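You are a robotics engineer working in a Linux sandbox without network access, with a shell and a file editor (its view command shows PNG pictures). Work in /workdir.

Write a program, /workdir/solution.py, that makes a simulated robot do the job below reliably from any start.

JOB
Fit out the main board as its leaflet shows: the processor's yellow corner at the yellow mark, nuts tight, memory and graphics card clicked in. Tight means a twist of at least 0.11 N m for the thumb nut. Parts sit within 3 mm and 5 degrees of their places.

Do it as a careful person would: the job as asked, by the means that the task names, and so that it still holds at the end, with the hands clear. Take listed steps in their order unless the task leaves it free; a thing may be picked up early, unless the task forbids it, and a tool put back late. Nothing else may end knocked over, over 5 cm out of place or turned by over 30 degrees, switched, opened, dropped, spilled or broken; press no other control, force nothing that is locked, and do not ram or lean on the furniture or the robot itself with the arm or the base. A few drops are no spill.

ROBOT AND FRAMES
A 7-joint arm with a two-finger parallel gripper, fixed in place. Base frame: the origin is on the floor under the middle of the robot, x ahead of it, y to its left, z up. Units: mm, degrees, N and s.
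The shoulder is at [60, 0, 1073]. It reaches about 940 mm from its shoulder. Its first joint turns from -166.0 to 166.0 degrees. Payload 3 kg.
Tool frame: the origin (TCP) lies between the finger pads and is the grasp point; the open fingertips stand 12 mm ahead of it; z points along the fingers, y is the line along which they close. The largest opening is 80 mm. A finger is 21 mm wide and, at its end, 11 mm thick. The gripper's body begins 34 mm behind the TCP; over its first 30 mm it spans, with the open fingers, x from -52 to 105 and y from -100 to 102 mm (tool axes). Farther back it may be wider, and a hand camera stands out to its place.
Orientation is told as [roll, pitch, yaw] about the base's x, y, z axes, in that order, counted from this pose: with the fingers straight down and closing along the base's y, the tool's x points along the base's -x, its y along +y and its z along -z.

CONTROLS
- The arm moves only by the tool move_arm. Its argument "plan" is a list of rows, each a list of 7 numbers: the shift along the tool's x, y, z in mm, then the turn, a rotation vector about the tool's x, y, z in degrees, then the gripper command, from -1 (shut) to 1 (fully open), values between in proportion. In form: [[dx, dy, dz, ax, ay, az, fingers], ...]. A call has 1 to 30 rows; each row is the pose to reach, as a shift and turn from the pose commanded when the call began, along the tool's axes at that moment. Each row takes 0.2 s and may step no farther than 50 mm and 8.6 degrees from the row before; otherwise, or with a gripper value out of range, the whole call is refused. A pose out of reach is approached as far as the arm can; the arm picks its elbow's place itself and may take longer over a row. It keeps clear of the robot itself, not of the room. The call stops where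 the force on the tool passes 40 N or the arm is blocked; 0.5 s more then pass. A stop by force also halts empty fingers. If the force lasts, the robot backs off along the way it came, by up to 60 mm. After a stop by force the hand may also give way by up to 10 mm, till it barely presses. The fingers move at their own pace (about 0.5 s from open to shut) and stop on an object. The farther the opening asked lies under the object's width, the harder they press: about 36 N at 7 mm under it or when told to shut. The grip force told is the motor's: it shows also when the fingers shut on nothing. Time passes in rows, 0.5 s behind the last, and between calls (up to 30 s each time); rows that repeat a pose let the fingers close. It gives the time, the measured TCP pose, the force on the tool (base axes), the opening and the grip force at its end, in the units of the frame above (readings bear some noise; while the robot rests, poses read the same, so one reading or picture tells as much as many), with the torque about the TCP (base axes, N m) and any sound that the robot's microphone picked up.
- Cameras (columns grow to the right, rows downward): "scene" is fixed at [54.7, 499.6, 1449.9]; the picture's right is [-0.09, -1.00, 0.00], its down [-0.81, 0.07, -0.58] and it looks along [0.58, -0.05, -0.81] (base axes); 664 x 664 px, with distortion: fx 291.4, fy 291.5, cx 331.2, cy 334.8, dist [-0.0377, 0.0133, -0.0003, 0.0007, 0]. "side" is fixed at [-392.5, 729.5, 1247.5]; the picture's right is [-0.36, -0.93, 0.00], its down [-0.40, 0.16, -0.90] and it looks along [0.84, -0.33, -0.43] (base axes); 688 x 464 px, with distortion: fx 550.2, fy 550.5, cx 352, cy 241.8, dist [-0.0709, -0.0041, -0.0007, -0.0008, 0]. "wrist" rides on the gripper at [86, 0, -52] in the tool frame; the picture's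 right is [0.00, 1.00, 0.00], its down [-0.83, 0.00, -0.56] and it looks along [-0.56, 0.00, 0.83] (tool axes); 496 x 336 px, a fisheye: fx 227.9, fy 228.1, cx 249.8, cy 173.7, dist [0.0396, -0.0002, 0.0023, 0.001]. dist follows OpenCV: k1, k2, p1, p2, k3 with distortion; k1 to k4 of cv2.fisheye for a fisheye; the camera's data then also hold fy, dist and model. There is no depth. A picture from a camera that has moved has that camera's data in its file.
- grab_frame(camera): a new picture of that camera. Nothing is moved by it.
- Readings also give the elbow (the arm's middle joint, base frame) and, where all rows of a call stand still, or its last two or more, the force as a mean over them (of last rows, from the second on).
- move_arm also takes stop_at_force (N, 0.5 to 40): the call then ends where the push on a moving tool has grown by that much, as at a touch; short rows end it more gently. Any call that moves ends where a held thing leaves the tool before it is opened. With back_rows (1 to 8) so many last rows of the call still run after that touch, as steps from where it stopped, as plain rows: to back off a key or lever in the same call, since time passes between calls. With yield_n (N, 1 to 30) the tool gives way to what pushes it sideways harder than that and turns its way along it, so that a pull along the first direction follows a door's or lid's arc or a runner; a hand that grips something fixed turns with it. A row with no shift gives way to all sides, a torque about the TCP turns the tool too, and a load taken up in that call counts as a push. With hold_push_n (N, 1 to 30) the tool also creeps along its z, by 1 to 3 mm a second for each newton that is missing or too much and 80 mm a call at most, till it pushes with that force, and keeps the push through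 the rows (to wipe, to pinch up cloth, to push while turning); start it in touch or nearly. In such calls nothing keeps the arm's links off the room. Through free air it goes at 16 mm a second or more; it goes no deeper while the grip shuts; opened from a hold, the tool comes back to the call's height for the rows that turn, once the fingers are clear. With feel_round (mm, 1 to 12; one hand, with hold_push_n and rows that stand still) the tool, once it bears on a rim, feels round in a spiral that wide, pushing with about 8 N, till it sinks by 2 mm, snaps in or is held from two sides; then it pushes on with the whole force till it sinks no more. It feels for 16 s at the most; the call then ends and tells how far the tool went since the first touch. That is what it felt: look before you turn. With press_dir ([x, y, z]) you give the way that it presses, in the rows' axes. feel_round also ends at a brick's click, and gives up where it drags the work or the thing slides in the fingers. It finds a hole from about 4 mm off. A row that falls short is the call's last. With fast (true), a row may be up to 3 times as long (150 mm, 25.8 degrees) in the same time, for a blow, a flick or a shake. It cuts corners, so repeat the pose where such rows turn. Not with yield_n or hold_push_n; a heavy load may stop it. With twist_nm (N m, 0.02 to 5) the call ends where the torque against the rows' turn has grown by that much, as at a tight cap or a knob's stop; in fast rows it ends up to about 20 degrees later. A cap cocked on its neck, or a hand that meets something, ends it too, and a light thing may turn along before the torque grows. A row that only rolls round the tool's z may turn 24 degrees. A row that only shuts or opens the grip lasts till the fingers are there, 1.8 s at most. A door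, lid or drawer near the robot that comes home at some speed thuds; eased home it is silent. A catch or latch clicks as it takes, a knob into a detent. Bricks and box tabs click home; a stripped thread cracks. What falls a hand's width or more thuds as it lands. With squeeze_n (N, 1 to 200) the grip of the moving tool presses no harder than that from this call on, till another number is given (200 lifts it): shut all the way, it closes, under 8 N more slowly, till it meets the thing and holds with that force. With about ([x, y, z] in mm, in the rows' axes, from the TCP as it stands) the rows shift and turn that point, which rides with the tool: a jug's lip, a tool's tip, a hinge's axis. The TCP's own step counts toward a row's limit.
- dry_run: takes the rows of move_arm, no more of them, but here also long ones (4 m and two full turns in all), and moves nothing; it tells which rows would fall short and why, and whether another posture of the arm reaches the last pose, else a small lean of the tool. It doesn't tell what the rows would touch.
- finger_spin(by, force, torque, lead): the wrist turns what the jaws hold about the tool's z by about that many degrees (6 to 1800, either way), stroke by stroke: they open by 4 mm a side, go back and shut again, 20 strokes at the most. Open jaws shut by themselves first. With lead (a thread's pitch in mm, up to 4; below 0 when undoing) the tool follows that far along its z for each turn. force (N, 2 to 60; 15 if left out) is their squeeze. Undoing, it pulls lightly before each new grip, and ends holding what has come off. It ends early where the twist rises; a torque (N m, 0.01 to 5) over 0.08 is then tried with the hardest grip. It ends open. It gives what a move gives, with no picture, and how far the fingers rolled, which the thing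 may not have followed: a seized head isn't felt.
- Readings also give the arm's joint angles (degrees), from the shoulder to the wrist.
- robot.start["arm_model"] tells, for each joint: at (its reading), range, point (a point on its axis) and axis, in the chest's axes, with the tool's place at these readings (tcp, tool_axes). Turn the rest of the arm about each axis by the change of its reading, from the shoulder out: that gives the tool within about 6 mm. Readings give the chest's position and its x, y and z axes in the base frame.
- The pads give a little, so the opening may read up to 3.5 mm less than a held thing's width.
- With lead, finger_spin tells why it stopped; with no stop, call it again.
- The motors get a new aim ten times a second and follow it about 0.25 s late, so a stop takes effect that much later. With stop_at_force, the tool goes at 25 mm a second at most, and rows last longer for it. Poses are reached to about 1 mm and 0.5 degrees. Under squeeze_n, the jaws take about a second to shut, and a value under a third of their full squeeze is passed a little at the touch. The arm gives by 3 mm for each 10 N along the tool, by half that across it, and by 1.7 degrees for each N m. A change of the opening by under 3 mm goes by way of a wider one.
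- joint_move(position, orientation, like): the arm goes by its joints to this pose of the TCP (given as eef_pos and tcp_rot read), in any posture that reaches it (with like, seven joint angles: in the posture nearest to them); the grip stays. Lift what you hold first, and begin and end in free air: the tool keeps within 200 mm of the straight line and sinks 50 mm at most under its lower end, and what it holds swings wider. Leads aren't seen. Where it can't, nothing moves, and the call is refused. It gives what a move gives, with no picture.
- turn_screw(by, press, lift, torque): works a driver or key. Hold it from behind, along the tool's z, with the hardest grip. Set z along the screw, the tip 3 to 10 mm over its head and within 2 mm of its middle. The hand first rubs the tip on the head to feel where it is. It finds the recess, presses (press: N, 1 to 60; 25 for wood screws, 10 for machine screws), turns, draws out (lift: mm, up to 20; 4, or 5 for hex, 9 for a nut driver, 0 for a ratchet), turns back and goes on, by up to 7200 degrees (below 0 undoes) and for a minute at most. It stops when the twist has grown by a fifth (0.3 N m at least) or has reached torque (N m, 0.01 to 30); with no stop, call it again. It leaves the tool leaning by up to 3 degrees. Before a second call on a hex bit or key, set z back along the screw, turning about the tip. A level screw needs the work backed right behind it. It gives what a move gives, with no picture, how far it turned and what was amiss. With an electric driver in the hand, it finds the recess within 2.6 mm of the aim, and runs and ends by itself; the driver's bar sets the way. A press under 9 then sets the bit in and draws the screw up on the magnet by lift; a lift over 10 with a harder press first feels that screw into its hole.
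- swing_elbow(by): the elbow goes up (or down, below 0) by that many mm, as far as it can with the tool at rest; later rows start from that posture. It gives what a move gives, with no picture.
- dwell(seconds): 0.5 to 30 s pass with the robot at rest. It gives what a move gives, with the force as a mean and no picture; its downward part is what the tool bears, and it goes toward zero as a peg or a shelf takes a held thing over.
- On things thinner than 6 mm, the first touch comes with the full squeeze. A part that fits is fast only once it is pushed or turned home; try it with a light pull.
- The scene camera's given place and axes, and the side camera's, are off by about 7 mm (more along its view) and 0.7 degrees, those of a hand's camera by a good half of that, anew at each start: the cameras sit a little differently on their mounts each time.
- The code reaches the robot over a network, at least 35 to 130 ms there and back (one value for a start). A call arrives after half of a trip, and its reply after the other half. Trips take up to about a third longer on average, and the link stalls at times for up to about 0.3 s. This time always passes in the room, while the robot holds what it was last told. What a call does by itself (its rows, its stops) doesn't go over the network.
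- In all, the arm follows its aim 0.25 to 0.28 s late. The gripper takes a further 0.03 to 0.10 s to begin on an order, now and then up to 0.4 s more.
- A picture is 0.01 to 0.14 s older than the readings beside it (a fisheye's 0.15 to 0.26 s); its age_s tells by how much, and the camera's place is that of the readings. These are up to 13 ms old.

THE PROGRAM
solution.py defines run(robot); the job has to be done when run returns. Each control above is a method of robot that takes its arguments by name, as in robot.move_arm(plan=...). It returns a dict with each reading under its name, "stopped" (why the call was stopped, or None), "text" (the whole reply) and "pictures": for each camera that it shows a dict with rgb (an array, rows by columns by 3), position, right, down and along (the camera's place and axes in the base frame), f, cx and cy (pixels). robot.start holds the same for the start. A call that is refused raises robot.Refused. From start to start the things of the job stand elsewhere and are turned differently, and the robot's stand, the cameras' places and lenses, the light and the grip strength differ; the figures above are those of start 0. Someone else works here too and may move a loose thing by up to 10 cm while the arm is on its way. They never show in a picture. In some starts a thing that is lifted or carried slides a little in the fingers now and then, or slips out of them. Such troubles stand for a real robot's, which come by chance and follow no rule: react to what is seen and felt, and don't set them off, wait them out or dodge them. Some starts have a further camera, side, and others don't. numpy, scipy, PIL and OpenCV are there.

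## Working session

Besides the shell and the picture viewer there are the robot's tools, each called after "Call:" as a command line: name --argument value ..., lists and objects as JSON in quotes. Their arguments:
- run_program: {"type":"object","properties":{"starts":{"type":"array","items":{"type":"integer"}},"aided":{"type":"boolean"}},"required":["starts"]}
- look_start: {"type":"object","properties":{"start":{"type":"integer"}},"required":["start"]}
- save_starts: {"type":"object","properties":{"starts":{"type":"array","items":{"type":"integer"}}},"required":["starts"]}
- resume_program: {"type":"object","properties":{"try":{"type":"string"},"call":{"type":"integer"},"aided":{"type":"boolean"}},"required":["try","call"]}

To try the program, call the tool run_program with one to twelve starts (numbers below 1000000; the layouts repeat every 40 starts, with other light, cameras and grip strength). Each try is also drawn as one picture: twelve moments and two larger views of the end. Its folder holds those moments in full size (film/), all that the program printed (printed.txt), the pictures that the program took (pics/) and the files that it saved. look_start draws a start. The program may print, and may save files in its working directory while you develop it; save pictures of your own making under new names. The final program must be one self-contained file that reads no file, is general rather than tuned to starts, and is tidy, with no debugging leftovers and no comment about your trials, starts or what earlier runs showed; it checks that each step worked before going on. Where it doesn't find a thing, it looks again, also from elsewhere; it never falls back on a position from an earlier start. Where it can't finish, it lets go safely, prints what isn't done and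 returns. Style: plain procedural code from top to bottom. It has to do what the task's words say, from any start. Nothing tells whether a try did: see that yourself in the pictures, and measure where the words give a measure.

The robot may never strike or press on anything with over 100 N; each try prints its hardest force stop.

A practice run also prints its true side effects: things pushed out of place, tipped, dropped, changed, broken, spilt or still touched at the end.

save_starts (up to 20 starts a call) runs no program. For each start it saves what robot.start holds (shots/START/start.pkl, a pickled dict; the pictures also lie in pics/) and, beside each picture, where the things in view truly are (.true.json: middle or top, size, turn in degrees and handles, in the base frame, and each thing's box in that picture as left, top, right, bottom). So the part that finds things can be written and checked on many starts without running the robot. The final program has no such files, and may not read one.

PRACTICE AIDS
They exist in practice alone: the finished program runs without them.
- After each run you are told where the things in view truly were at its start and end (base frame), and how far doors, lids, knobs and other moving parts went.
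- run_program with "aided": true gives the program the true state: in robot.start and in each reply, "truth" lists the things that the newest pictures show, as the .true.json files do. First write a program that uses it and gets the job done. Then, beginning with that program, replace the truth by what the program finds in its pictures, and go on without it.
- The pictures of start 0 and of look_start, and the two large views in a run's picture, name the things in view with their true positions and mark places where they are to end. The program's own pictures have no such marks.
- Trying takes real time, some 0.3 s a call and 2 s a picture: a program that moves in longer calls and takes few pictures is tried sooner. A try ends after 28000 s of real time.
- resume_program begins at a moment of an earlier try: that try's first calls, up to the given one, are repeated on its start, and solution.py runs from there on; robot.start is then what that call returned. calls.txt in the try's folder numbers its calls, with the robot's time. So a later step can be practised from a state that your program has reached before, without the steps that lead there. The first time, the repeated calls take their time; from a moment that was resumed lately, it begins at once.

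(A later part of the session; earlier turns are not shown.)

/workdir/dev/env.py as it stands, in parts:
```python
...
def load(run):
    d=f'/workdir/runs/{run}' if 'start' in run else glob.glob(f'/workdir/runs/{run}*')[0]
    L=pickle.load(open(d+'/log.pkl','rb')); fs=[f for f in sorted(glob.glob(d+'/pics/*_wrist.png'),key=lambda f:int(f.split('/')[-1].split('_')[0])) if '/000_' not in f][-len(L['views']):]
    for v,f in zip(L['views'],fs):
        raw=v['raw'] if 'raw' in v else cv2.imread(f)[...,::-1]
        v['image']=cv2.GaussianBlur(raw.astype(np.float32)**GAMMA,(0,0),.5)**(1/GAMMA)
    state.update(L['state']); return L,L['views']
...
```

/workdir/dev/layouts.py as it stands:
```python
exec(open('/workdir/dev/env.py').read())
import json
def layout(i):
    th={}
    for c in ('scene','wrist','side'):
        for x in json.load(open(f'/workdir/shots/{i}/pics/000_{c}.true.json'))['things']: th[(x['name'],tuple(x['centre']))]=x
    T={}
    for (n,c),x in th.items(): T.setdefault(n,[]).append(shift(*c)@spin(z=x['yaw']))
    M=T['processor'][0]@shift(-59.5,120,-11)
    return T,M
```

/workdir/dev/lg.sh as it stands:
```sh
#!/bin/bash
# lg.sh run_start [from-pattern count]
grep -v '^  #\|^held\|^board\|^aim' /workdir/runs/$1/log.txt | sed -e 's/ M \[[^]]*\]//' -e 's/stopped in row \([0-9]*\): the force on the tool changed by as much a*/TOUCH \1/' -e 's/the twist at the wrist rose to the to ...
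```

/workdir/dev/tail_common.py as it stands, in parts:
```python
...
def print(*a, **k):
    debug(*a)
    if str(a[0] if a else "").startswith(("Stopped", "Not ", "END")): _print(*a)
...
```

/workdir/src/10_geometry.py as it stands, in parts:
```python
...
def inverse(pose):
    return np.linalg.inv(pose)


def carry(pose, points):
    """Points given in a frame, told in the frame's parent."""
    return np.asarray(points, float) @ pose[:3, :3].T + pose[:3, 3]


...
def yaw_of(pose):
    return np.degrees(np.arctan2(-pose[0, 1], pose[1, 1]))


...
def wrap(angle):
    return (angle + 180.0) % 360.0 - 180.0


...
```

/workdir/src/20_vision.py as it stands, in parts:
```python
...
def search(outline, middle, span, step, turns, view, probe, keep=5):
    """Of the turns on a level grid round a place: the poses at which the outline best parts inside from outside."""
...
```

```bash
cd /workdir && dev/lg.sh 022_start4 | grep -v '^   thumb\|^   water\|^   mem\|^   graph\|^holder\|^survey' | head -90; for r in 35 8 7 16 42 5 11 26 33; do echo == $r; dev/lg.sh 022_start$r | grep -A1 'TROUBLE\|slid\|turn nut\|heard [^s]' | grep -v '^--' | cut -c1-150; done
```

```text
calibrated (628.87 422.59 766.83 | yaw 6.31 tilt 0.00) [ 88.9   -1.33 -54.35]
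   processor (340.60 490.62 764.24 | yaw -47.80 tilt 0.03) 0.82 
===== processor
see processor (341.35 490.35 760.86 | yaw -48.12 tilt 0.18) [0.85] 
grasp processor 3 (0.00 0.00 10.50 | 127.28 -127.28 -0.00) w 40 52 tool (341.35 490.32 771.36 | yaw 41.88 tilt 0.18)
see processor (341.11 490.72 760.07 | yaw -48.11 tilt 0.68) [0.84] 
shut t 63.5 F [0.13, 0.15, 0.01] w 39.1 33.0 |  
TROUBLE the arm was stopped on its way
 t 68.3 F [1.0, -1.7, -0.5] w 0.0 23.0 | stopped in row 11: the held thing left the tool; the command 
TROUBLE no processor was found
 t 400.4 F [0.17, -0.44, -0.16] w 79.7 0.0 |  
   processor (474.31 449.25 745.78 | yaw -18.15 tilt 0.14) 0.72
see processor (476.13 447.15 742.76 | yaw -18.68 tilt 0.23) [0.85] 
grasp processor 78 (0.00 0.00 10.50 | 0.00 180.00 0.00) w 40 52 tool (476.18 447.15 753.26 | yaw -18.68 tilt 0.23)
see processor (476.11 447.49 742.12 | yaw -18.50 tilt 0.22) [0.84] 
shut t 463.6 F [-0.07, -0.03, -0.09] w 38.7 32.9 |  
TROUBLE the arm was stopped on its way
 t 467.7 F [2.4, -2.4, -1.1] w 0.2 25.4 | stopped in row 8: the held thing left the tool; the commande 
   processor (286.07 677.20 762.70 | yaw 1.13 tilt 37.73) 0.56
TROUBLE no processor was found
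 t 812.4 F [0.18, -0.26, 0.32] w 80.1 0.0 |  
   processor (285.79 676.51 762.43 | yaw -0.43 tilt 38.19) 0.56
see processor (290.74 679.12 763.15 | yaw 0.95 tilt 41.75) [0.18, 0.13] fallen
TROUBLE the processor is no longer where it was seen
 t 930.7 F [-0.02, -0.22, 0.36] w 80.1 0.0 |  
   processor (567.20 420.75 774.60 | yaw 12.10 tilt 19.59) 0.87 
see processor (565.70 420.51 776.07 | yaw 11.43 tilt 18.71) [0.77, 0.75] fallen
grasp processor 48 (0.00 0.00 10.50 | 0.00 180.00 0.00) w 40 52 tool (569.04 420.90 786.01 | yaw 11.43 tilt 18.71)
see processor (565.70 420.38 776.02 | yaw 11.27 tilt 18.49) [0.75, 0.73] fallen
TROUBLE the hand met something on its way to the processor
 t 1005.3 F [-0.1, -0.5, -0.1] w 51.8 0.1 | TOUCH 10 
   processor (300.37 645.34 767.72 | yaw -20.57 tilt 21.73) 0.72 
   processor (571.26 351.32 787.25 | yaw 21.11 tilt 7.65) 0.59
see processor (324.15 665.49 758.73 | yaw -47.16 tilt 0.55) [np.float64(0.06), 0.2] 
TROUBLE the processor is no longer where it was seen
 t 1097.8 F [0.05, 0.03, 0.08] w 80.2 0.1 |  
   processor (566.33 420.88 775.53 | yaw 11.86 tilt 19.87) 0.84 
see processor (565.70 420.41 776.04 | yaw 11.80 tilt 18.33) [0.74, 0.72] fallen
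grasp processor 73 (0.00 0.00 10.50 | 0.00 180.00 0.00) w 40 52 tool (568.98 420.82 786.01 | yaw 11.80 tilt 18.33)
see processor (565.75 420.37 776.03 | yaw 11.57 tilt 18.24) [0.75, 0.73] fallen
TROUBLE the hand met something on its way to the processor
 t 1277.8 F [-0.6, -0.2, 1.3] w 52.0 0.1 | TOUCH 10 
   processor (567.41 420.74 774.66 | yaw 12.05 tilt 19.94) 0.86 
see processor (565.74 420.35 776.20 | yaw 11.66 tilt 18.81) [0.75, 0.73] fallen
grasp processor 99 (0.00 0.00 10.50 | 0.00 180.00 0.00) w 40 52 tool (569.10 420.74 786.14 | yaw 11.66 tilt 18.81)
see processor (565.67 420.44 776.14 | yaw 11.85 tilt 18.72) [0.74, 0.72] fallen
TROUBLE the hand met something on its way to the processor
 t 1346.2 F [0.6, 0.1, 0.2] w 52.2 0.0 | TOUCH 10 
   processor (566.85 420.70 774.85 | yaw 11.86 tilt 19.70) 0.86 
see processor (565.44 420.27 776.30 | yaw 11.53 tilt 18.37) [0.76, 0.74] fallen
grasp processor 128 (0.00 0.00 10.50 | 0.00 180.00 0.00) w 40 52 tool (568.72 420.70 786.26 | yaw 11.53 tilt 18.37)
see processor (565.48 420.37 776.21 | yaw 11.83 tilt 18.51) [0.75, 0.73] fallen
TROUBLE the hand met something on its way to the processor
 t 1515.3 F [-0.4, -0.5, 1.6] w 51.8 0.0 | TOUCH 10 
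Stopped: the hand met something on its way to the processor. Not fitted: processor, water block, thumb nut, thumb nut, thumb nut, thumb nut, memory stick, memory stick, graphics card.
END real 1750 cpu 912 {'grab_frame': (136, 186), 'move_arm': (196, 432)} fitted 0
== 35
slid? 0.04 0.56
slid? 0.63 0.64
slid? 0.61 0.61
down (0.23 -0.55 4.91 | 0.03 0.47 -0.37) t 515.2 F [1.3, 0.3, 0.3] w 14.3 27.4 | TOUCH 9 
turn nut 15 -15 (370.22 625.79 762.00 | yaw -25.19 tilt 0.07) tool (369.35 622.85 778.90 | yaw 80.00 tilt 14.92)
touch down (0.21 0.10 -0.26 | -0.18 -0.18 -0.29) t 779.3 F [0.4, 0.2, 0.8] w 14.5 27.0 | TOUCH 10 
slid? 0.56 0.87
down (0.09 -0.14 4.29 | 0.14 0.04 -0.02) t 847.1 F [0.0, -0.1, 0.1] w 14.8 27.2 | TOUCH 9 
slid? 0.69 0.7
down (-0.10 0.10 1.27 | 0.26 0.11 0.04) t 1574.3 F [-0.4, 0.1, -3.7] w 37.0 27.2 | TOUCH 13 
== 8
TROUBLE the arm was stopped on its way
 t 73.8 F [-0.2, 0.3, 0.2] w 0.0 24.6 | stopped in row 3: the held thing left the tool; the commande 
TROUBLE the fingers missed the thumb nut
 t 772.7 F [-0.21, 0.02, -0.01] w 0.0 24.4 |  
turn nut 90 0 (658.12 158.04 756.89 | yaw -29.94 tilt 89.93) tool (658.21 158.47 765.77 | yaw 60.00 tilt 0.00)
touch down (-0.13 0.43 -0.43 | -0.20 -0.00 0.00) t 1100.7 F [0.1, 0.3, 0.0] w 25.1 34.2 | TOUCH 8 
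TROUBLE the hand met something on its way to the thumb nut
 t 1120.7 F [-0.5, 0.1, 2.1] w 27.4 0.0 | TOUCH 8 
TROUBLE the hand met something on its way to the thumb nut
 t 1156.2 F [0.2, -0.4, 0.4] w 27.4 0.0 | TOUCH 8 
turn nut -90 0 (660.69 232.96 756.90 | yaw -150.35 tilt 90.04) tool (661.23 232.73 767.26 | yaw 120.00 tilt 0.00)
touch down (-0.09 0.21 0.26 | -0.10 -0.10 -0.10) t 1222.9 F [-0.3, 0.3, -0.1] w 14.2 34.1 | TOUCH 9 
turn nut 42 -39 (613.89 190.24 771.24 | yaw 129.87 tilt 3.01) tool (605.43 183.97 782.61 | yaw 40.00 tilt 39.00)
touch down (-0.49 0.22 0.03 | -0.14 -0.20 0.08) t 1269.9 F [0.3, -0.1, 1.1] w 14.4 33.8 | TOUCH 10 
== 7
TROUBLE the arm was stopped on its way
 t 84.0 F [-0.4, -0.4, 0.8] w 0.0 13.9 | stopped in row 3: the held thing left the tool; the commande 
slid? 0.67 0.68
down (0.04 0.34 4.31 | 0.17 -0.20 0.01) t 1173.7 F [-0.2, -0.2, 0.5] w 14.7 23.1 | TOUCH 12 
== 16
slid? 0.63 0.64
down (-0.14 0.31 0.50 | 0.14 0.16 0.14) t 216.5 F [-0.9, 0.3, -2.6] w 49.6 26.9 | TOUCH 15 
TROUBLE the arm was stopped on its way
 t 517.6 F [2.6, -2.8, 0.1] w 0.0 18.5 | stopped in row 7: the held thing left the tool; the commande 
turn nut 20 -20 (440.95 582.03 762.00 | yaw -24.76 tilt 0.12) tool (440.48 579.06 779.76 | yaw 80.00 tilt 19.95)
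touch down (-0.26 0.04 0.27 | -0.00 -0.15 -0.28) t 590.2 F [-0.3, -1.0, -0.4] w 14.7 25.7 | TOUCH 11 
turn nut 42 -39 (443.03 518.70 771.24 | yaw 170.07 tilt 3.02) tool (441.61 509.13 782.66 | yaw 80.00 tilt 39.00)
touch down (-0.49 -0.77 1.50 | 0.14 0.20 -0.08) t 893.2 F [0.3, 0.3, 0.0] w 14.4 25.9 | TOUCH 10 
TROUBLE the hand met something on its way to the thumb nut
 t 1208.6 F [1.0, 1.5, -0.3] w 27.4 0.6 | TOUCH 10 
TROUBLE the fingers missed the thumb nut
 t 1270.1 F [1.15, 3.39, -0.37] w 17.8 26.3 |  
turn nut 90 0 (498.90 528.47 756.95 | yaw -155.55 tilt 90.28) tool (501.78 533.41 766.38 | yaw 60.00 tilt 0.00)
touch down (-0.04 0.11 -0.22 | 0.50 0.10 -0.20) t 1340.8 F [0.0, 0.5, 0.5] w 25.6 26.0 | TOUCH 10 
turn nut 42 -39 (445.88 514.93 771.23 | yaw 170.07 tilt 2.92) tool (443.77 505.24 782.97 | yaw 80.00 tilt 39.00)
touch down (-0.76 0.02 0.45 | -0.21 -0.20 0.23) t 1384.0 F [-0.4, 0.2, 1.5] w 14.4 26.1 | TOUCH 10 
== 42
turn nut -160 50 (502.64 540.93 760.87 | yaw -91.72 tilt 110.00) tool (502.14 541.31 765.77 | yaw 140.00 tilt 49.95)
touch down (-0.95 -0.93 0.22 | 0.10 -0.05 0.00) t 1086.8 F [0.1, -0.5, 0.4] w 14.3 37.4 | TOUCH 10 
turn nut -90 0 (502.64 540.93 756.90 | yaw -20.18 tilt 90.00) tool (495.81 542.88 766.77 | yaw -20.00 tilt 0.19)
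touch down (-0.64 0.25 0.08 | -0.00 0.09 -0.10) t 1140.5 F [0.3, -0.1, 0.4] w 14.3 37.1 | TOUCH 9 
turn nut 42 -39 (448.70 531.71 771.23 | yaw 169.87 tilt 2.83) tool (447.00 521.51 783.14 | yaw 80.00 tilt 39.00)
touch down (-0.49 -0.67 0.70 | 0.19 -0.00 -0.39) t 1189.9 F [-0.4, 0.3, 0.6] w 14.1 37.1 | TOUCH 10 
== 5
slid? 0.7 0.71
down (0.10 0.02 5.68 | -0.14 0.02 0.12) t 1305.0 F [0.5, 0.4, -1.0] w 6.7 23.2 | TOUCH 9 
slid? 0.66 0.67
down (0.15 0.11 7.32 | 0.14 0.09 0.02) t 1365.4 F [-0.4, 1.1, -0.9] w 6.5 23.1 | TOUCH 9 
slid? 0.68 0.69
down (-0.13 -0.30 1.16 | 0.09 0.06 -0.32) t 1474.9 F [-0.7, 1.4, -3.3] w 37.0 23.0 | TOUCH 15 
== 11
slid? 0.11 0.84
down (0.56 -0.40 4.12 | 0.22 0.06 -0.04) t 895.5 F [-3.5, 2.9, 1.4] w 13.9 39.7 | TOUCH 9 
TROUBLE the arm was stopped on its way
 t 1176.3 F [-0.2, 0.02, -0.2] w 0.2 28.9 | stopped in row 7: the held thing left the tool; the commande 
slid? 0.12 0.88
down (0.26 0.61 6.56 | 0.56 0.15 0.02) t 1298.3 F [1.0, 0.3, -3.5] w 37.1 40.3 | TOUCH 10 
== 26
turn nut -20 20 (369.34 526.35 771.04 | yaw -160.00 tilt 0.54) tool (370.65 529.40 789.89 | yaw 80.00 tilt 19.96)
touch down (0.29 -0.20 -0.01 | 0.67 0.44 0.09) t 944.2 F [-0.4, -0.1, 0.6] w 14.4 38.4 | TOUCH 8 
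slid? 0.27 0.71
down (0.16 -0.13 6.04 | -0.19 0.19 0.08) t 1251.8 F [1.2, -0.5, -1.3] w 5.8 38.0 | TOUCH 9 
slid? 0.66 0.75
slid? 0.63 0.72
down (-0.03 0.60 7.51 | 0.05 -0.01 0.21) t 1324.5 F [-1.0, 0.2, -0.8] w 6.3 38.0 | TOUCH 9 
slid? 0.7 0.77
down (-0.30 0.03 1.30 | 0.09 0.11 -0.05) t 1413.7 F [0.5, 1.1, -2.8] w 37.0 37.8 | TOUCH 13 
== 33
TROUBLE the arm was stopped on its way
 t 57.7 F [0.4, 0.2, 1.2] w 0.1 31.8 | stopped in row 1: the held thing left the tool; the commande 
TROUBLE the arm was stopped on its way
 t 107.2 F [0.24, -0.07, 0.14] w 0.3 31.8 | stopped in row 15: the held thing left the tool; the command 
TROUBLE the arm was stopped on its way
 t 805.7 F [0.6, -1.7, 0.3] w 0.0 30.6 | stopped in row 11: the held thing left the tool; the command 
```

```bash
cd /workdir
for d in runs/019_* runs/020_* runs/022_*; do echo -n "$(basename $d): "; python3 - $d <<'EOF'
import sys,re
out=[];kind=None
L=open(sys.argv[1]+'/log.txt').read().split('\n')
for i,l in enumerate(L):
    if l.startswith('====='): kind=l[6:].split()[-1][:3]
    if l.startswith('shut'):
        t=float(re.search(r't ([\d.]+)',l).group(1)); out.append(kind); 
    if 'held thing left' in l and out:
        out[-1]+='(DROP %.1f)'%(float(re.search(r't ([\d.]+)',l).group(1))-t)
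    if l.startswith('held'):
        v=[float(x) for x in re.findall(r'-?[\d.]+',l)]
        if abs(v[2])>1.8 and out: out[-1]+='(s%.0f)'%v[2]
print(' '.join(out))
EOF
done
```

```text
019_start13: pro blo nut nut nut nut sti sti car
019_start15: pro blo nut nut nut nut nut nut nut sti sti car
019_start16: pro blo nut nut nut nut
019_start2: pro blo nut nut nut nut nut nut
019_start26: pro(DROP 3.7) pro blo nut nut nut
019_start35: 
019_start36: pro blo blo nut nut nut nut sti sti car
019_start6: 
020_start11: pro blo(s5) nut nut nut(DROP 2.3) nut
020_start16: pro blo(s5) nut nut nut nut nut nut(DROP 4.8) nut nut nut sti sti car(s7)
020_start26: pro(DROP 9.6) pro(DROP 22.4) pro blo nut(DROP 6.3) nut nut nut nut(DROP 5.2)
020_start3: pro blo nut nut nut nut sti sti car
020_start33: pro blo nut nut nut nut
020_start35: pro blo nut nut(s3) nut nut nut sti sti car(s3)(s2)(s12)(s5)(s4)
020_start4: pro blo nut nut nut(s2) nut sti sti(DROP 5.2)
020_start42: pro blo nut nut nut nut nut nut nut sti sti car
020_start5: pro blo nut nut nut nut sti sti car(s3)
020_start6: pro pro blo nut(DROP 2.3) nut(DROP 5.3) nut nut(DROP 5.1) nut nut nut nut sti sti car
020_start7: pro blo nut nut nut nut sti sti car
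020_start8: pro blo nut nut nut nut sti sti car(s-2)
022_start11: pro blo nut nut nut nut(s12) sti sti(DROP 2.5) sti car(s3)
022_start16: pro blo nut nut(DROP 4.2) nut nut nut nut nut nut nut nut sti sti car
022_start26: pro blo nut nut nut nut nut sti(s10) sti car
022_start33: pro(DROP 2.9) pro(DROP 6.5) pro blo nut nut nut(DROP 5.0) nut nut sti sti car
022_start35: pro blo nut nut(s9) nut nut nut sti sti car
022_start4: pro(DROP 4.8) pro(DROP 4.1)
022_start42: pro blo nut nut nut nut nut nut nut sti sti sti car
022_start5: pro blo nut nut nut nut sti sti car
022_start7: pro(DROP 1.1) pro blo nut nut nut nut sti sti car
022_start8: pro(DROP 1.1) pro blo nut nut nut nut nut nut nut nut sti sti car
```

```bash
cd /workdir && for r in 8 7 33; do echo == $r; dev/lg.sh 022_start$r | grep -v '^   thumb\|^   water\|^   mem\|^   graph\|^holder\|^survey' | sed -n '/===== proc/,/===== water/p'; done; head -60 runs/022_start33/calls.txt | tail -45 | cut -c1-200
```

```text
== 8
===== processor
see processor (612.62 187.87 761.76 | yaw -92.11 tilt 0.22) [0.87] 
grasp processor 5 (0.00 0.00 10.50 | 180.00 -0.00 0.00) w 40 52 tool (612.61 187.83 772.26 | yaw 87.89 tilt 0.22)
see processor (613.01 188.46 760.86 | yaw -92.14 tilt 0.68) [0.86] 
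shut t 72.7 F [-0.66, -0.32, 2.79] w 38.3 33.5 |  
TROUBLE the arm was stopped on its way
 t 73.8 F [-0.2, 0.3, 0.2] w 0.0 24.6 | stopped in row 3: the held thing left the tool; the commande 
   processor (608.26 189.68 762.18 | yaw -92.02 tilt 0.08) 0.82 
see processor (607.44 188.18 761.43 | yaw -91.53 tilt 0.20) [0.85] 
grasp processor 5 (0.00 0.00 10.50 | 127.28 127.28 0.00) w 40 52 tool (607.42 188.15 771.93 | yaw 178.47 tilt 0.20)
see processor (607.96 189.41 759.66 | yaw -91.81 tilt 0.73) [0.78] 
shut t 116.3 F [0.03, 0.1, 0.24] w 38.6 33.8 |  
down (-0.12 -0.39 2.01 | -0.09 0.13 -0.10) t 166.9 F [0.2, 0.9, -0.3] w 38.6 34.2 | TOUCH 5 
lean (-0.14 -0.49 0.21 | -0.09 0.23 -0.00) t 168.9 F [-1.47, 0.37, 3.05] w 38.6 33.7 |  
fitted? processor (0.16 -0.31 0.31 | 0.27 -0.02 -0.02) 0.81
===== water block
== 7
===== processor
see processor (417.45 461.14 762.41 | yaw -41.23 tilt 0.05) [0.87] 
grasp processor 2 (0.00 0.00 10.50 | 127.28 -127.28 -0.00) w 40 52 tool (417.46 461.14 772.91 | yaw 48.77 tilt 0.05)
see processor (417.18 462.17 761.03 | yaw -41.13 tilt 0.84) [0.87] 
shut t 82.9 F [-0.01, 0.14, 0.22] w 38.5 23.0 |  
TROUBLE the arm was stopped on its way
 t 84.0 F [-0.4, -0.4, 0.8] w 0.0 13.9 | stopped in row 3: the held thing left the tool; the commande 
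   processor (435.20 446.54 756.69 | yaw -42.50 tilt 18.40) 0.77 
   processor (591.66 237.96 777.19 | yaw -167.62 tilt 20.06) 0.50
see processor (435.21 446.55 757.30 | yaw -40.97 tilt 17.73) [0.72, 0.7] fallen
grasp processor 28 (0.00 0.00 10.50 | 180.00 -0.00 0.00) w 40 52 tool (437.70 444.55 767.30 | yaw 139.03 tilt 17.73)
see processor (435.09 446.46 757.31 | yaw -40.94 tilt 18.04) [0.72, 0.71] fallen
shut t 207.3 F [-0.23, -0.05, 0.01] w 39.1 22.7 |  
down (0.19 0.55 1.66 | -0.23 -0.15 -0.06) t 240.5 F [-0.1, -0.1, -0.1] w 39.1 23.3 | TOUCH 5 
lean (-0.30 0.22 0.06 | 0.08 0.15 -0.16) t 242.5 F [-2.29, 0.46, 2.83] w 39.1 23.0 |  
fitted? processor (0.09 0.19 0.15 | 0.04 0.15 -0.21) 0.81
===== water block
== 33
===== processor
see processor (308.27 385.41 761.33 | yaw -46.75 tilt 0.33) [0.83] 
grasp processor 3 (0.00 0.00 10.50 | 127.28 -127.28 -0.00) w 40 52 tool (308.22 385.39 771.83 | yaw 43.25 tilt 0.33)
see processor (307.95 386.08 760.45 | yaw -46.57 tilt 0.84) [0.87] 
shut t 54.8 F [-0.01, 0.09, -0.01] w 38.3 40.8 |  
TROUBLE the arm was stopped on its way
 t 57.7 F [0.4, 0.2, 1.2] w 0.1 31.8 | stopped in row 1: the held thing left the tool; the commande 
   processor (306.91 386.03 763.17 | yaw -47.70 tilt 0.04) 0.88 
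see processor (306.93 385.31 761.06 | yaw -47.53 tilt 0.36) [0.84] 
grasp processor 3 (0.00 0.00 10.50 | 127.28 -127.28 -0.00) w 40 52 tool (306.87 385.28 771.56 | yaw 42.47 tilt 0.36)
see processor (306.74 385.93 760.48 | yaw -47.23 tilt 0.53) [0.85] 
shut t 100.7 F [0.05, 0.11, -0.16] w 38.7 40.6 |  
TROUBLE the arm was stopped on its way
 t 107.2 F [0.24, -0.07, 0.14] w 0.3 31.8 | stopped in row 15: the held thing left the tool; the command 
   processor (566.87 233.62 775.24 | yaw -10.77 tilt 0.18) 0.72
see processor (566.63 233.65 774.99 | yaw -12.41 tilt 4.23) [0.72, 0.75] fallen
grasp processor 15 (0.00 0.00 10.50 | 127.28 -127.28 -0.00) w 40 52 tool (566.43 234.40 785.46 | yaw 77.71 tilt 4.23)
see processor (566.49 233.63 775.15 | yaw -12.14 tilt 4.58) [0.79, 0.77] fallen
shut t 177.0 F [0.03, 0.09, 0.0] w 38.7 41.3 |  
down (-0.17 0.11 0.11 | 0.02 0.07 -0.04) t 225.2 F [-0.6, -0.1, 0.4] w 38.7 41.2 | TOUCH 7 
fitted? processor (0.01 0.24 0.27 | -0.18 -0.18 0.05) 0.87
===== water block
16 39.1 s grab_frame
17 41.9 s move_arm
18 42.0 s grab_frame
19 43.3 s move_arm
20 46.6 s move_arm
21 46.7 s grab_frame
22 48.9 s move_arm
23 51.5 s move_arm
24 53.6 s move_arm
25 54.8 s move_arm
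26 56.9 s move_arm
27 57.7 s move_arm
28 59.0 s move_arm
29 61.0 s move_arm
30 64.7 s move_arm
31 64.8 s grab_frame
32 66.3 s move_arm
33 70.2 s move_arm
34 70.3 s grab_frame
35 83.6 s move_arm
36 83.7 s grab_frame
37 87.0 s move_arm
38 87.1 s grab_frame
39 88.5 s move_arm
40 92.0 s move_arm
41 92.1 s grab_frame
42 94.2 s move_arm
43 96.9 s move_arm
44 98.9 s move_arm
45 100.7 s move_arm
46 102.7 s move_arm
47 107.2 s move_arm
48 108.4 s move_arm
49 110.3 s move_arm
50 113.8 s move_arm
51 113.9 s grab_frame
52 115.4 s move_arm
53 119.3 s move_arm
54 119.4 s grab_frame
55 138.2 s move_arm
56 138.4 s grab_frame
57 147.3 s move_arm
58 147.4 s grab_frame
59 151.8 s move_arm
60 152.0 s grab_frame
```

Call:
look_start --start 1

```text
time: 0.0
eef_pos: [217.4, 369.8, 1088.9]
tcp_rot: [0.0, 0.0, 0.0]
contact_force: [-0.3, 0.0, -0.4]
moment: [-0.01, 0.05, -0.01]
width: 79.9
gripper_force: 0.1
joint angles: [66.1, -26.5, 0.8, 142.9, 0.4, 63.6, 66.6]
elbow: [33.5, -56.3, 1391.0]
chest position: [-0.1, 0.0, 1073.0]
chest axes: [[1.0, 0.0, 0.0], [0.0, 1.0, 0.0], [0.0, 0.0, 1.0]]
pictures: runs/023_start1/pics/000_scene.png, runs/023_start1/pics/000_wrist.png, runs/023_start1/pics/000_side.png
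```

Call:
look_start --start 38

```text
time: 0.0
eef_pos: [363.1, 425.9, 1014.4]
tcp_rot: [0.0, 0.0, 0.0]
contact_force: [0.4, 0.6, -0.2]
moment: [0.01, 0.0, 0.02]
width: 80.1
gripper_force: 0.1
joint angles: [54.4, -0.5, 0.1, 127.9, 0.0, 52.5, 54.6]
elbow: [106.5, 65.5, 1387.3]
chest position: [-0.1, 0.1, 1073.1]
chest axes: [[1.0, 0.0, 0.0], [0.0, 1.0, 0.0], [0.0, 0.0, 1.0]]
pictures: runs/024_start38/pics/000_scene.png, runs/024_start38/pics/000_wrist.png, runs/024_start38/pics/000_side.png
```

```bash
cd /workdir && ls shots/1/pics pics; cat > /tmp/c13.py <<'EOF'
exec(open('/workdir/dev/layouts.py').read())
for i in range(40):
    T,M=layout(i); th={}
    for c in ('scene','wrist','side'):
        try:
            for x in json.load(open(f'/workdir/shots/{i}/pics/000_{c}.true.json'))['things']: th[(x['name'],tuple(x['centre']))]=x
        except FileNotFoundError: pass
    s=[]
    for (n,c),x in th.items():
        if n in('graphics card','memory stick','processor','water block','thumb nut') and x.get('tilt',0)>3: s.append(f"{n} tilt {x['tilt']} at {carry(inverse(M),c).round()} yaw {wrap(x['yaw']-yaw_of(M)):.0f}")
    print(i,s)
print([x for (n,c),x in th.items() if n=='graphics card'])
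EOF
python3 /tmp/c13.py
```

```text
pics:

shots/1/pics:
000_scene.json
000_scene.png
000_scene.true.json
000_side.json
000_side.png
000_side.true.json
000_wrist.json
000_wrist.png
000_wrist.true.json
0 ['water block tilt 8 at [57. 30. 17.] yaw 169']
1 ['water block tilt 4 at [ 89. -41.  13.] yaw 90', 'thumb nut tilt 180 at [   4. -197.    4.] yaw 71', 'memory stick tilt 6 at [-48.  -4.  20.] yaw 0', 'graphics card tilt 58 at [-9. 24. 40.] yaw 93']
2 ['thumb nut tilt 180 at [  15. -198.    4.] yaw -74']
3 ['water block tilt 9 at [69.  3. 17.] yaw -42']
4 ['water block tilt 9 at [62. 28. 17.] yaw -169']
5 []
6 ['water block tilt 10 at [142.  11.   9.] yaw -170']
7 ['water block tilt 4 at [93.  6. 13.] yaw 177']
8 []
9 ['water block tilt 8 at [85. 19. 15.] yaw -11']
10 ['water block tilt 9 at [75.  6. 17.] yaw -169']
11 []
12 []
13 ['water block tilt 12 at [135.  -2.  10.] yaw 91']
14 ['water block tilt 7 at [88. 19. 15.] yaw 165']
15 ['thumb nut tilt 180 at [ -75. -196.    4.] yaw -130']
16 ['water block tilt 10 at [67. 27. 17.] yaw -180', 'thumb nut tilt 90 at [   8. -176.   -1.] yaw -179']
17 []
18 []
19 ['water block tilt 7 at [86. -0. 15.] yaw 54']
20 ['water block tilt 8 at [55. 23. 18.] yaw -150']
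21 ['water block tilt 8 at [ 85. -17.  15.] yaw 169']
22 ['water block tilt 9 at [ 50. -34.  16.] yaw -89']
23 []
24 ['water block tilt 10 at [132.   8.  10.] yaw -119']
25 []
26 []
27 ['water block tilt 10 at [16. 26. 17.] yaw 179']
28 []
29 ['water block tilt 9 at [ 38. -34.  16.] yaw -90']
30 []
31 []
32 []
33 []
34 []
35 []
36 ['water block tilt 6 at [156. -63.   6.] yaw 151']
37 ['water block tilt 7 at [82. 15. 16.] yaw -39']
38 ['water block tilt 6 at [58. 44. 15.] yaw -59', 'thumb nut tilt 180 at [-159. -131.    4.] yaw -148', 'thumb nut tilt 90 at [ -65. -175.   -1.] yaw 1', 'graphics card tilt 90 at [ 27. 226.   9.] yaw -8']
39 ['water block tilt 8 at [84. -0. 15.] yaw -5']
[{'name': 'graphics card', 'centre': [459.0, 631.0, 805.0], 'size': [172.0, 37.0, 112.0], 'yaw': -45.0, 'tilt': 0, 'foot_top_z': [749.0, 861.0], 'box': [170, 208, 281, 304]}]
```

```bash
cd /workdir; ls; wc -l src/*.py dev/*.py; cat build.sh
```

```text
__pycache__
build.sh
dev
pics
runs
shots
solution.py
src
start0
tab.py
    60 src/10_geometry.py
   311 src/20_vision.py
   165 src/30_models.py
    78 src/35_room.py
   170 src/40_motion.py
   240 src/50_find.py
   339 src/60_handle.py
    87 src/65_drag.py
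   239 src/70_fit.py
    69 dev/ba.py
    49 dev/base.py
    28 dev/cal.py
     7 dev/ed.py
    93 dev/env.py
    15 dev/geo.py
    10 dev/layouts.py
    24 dev/lib.py
    15 dev/mont.py
    16 dev/nutset.py
    14 dev/startcrop.py
     6 dev/t_all.py
    44 dev/t_blk.py
    27 dev/t_cpu.py
    12 dev/t_cpu2.py
    23 dev/t_flat.py
    29 dev/t_nut.py
    49 dev/t_nut2.py
    17 dev/t_torque.py
    20 dev/t_views.py
    63 dev/tail_common.py
  2319 total
#!/bin/bash
# build.sh [tail files...]
cd /workdir; cat src/*.py "$@" > solution.py; python3 -m py_compile solution.py
```

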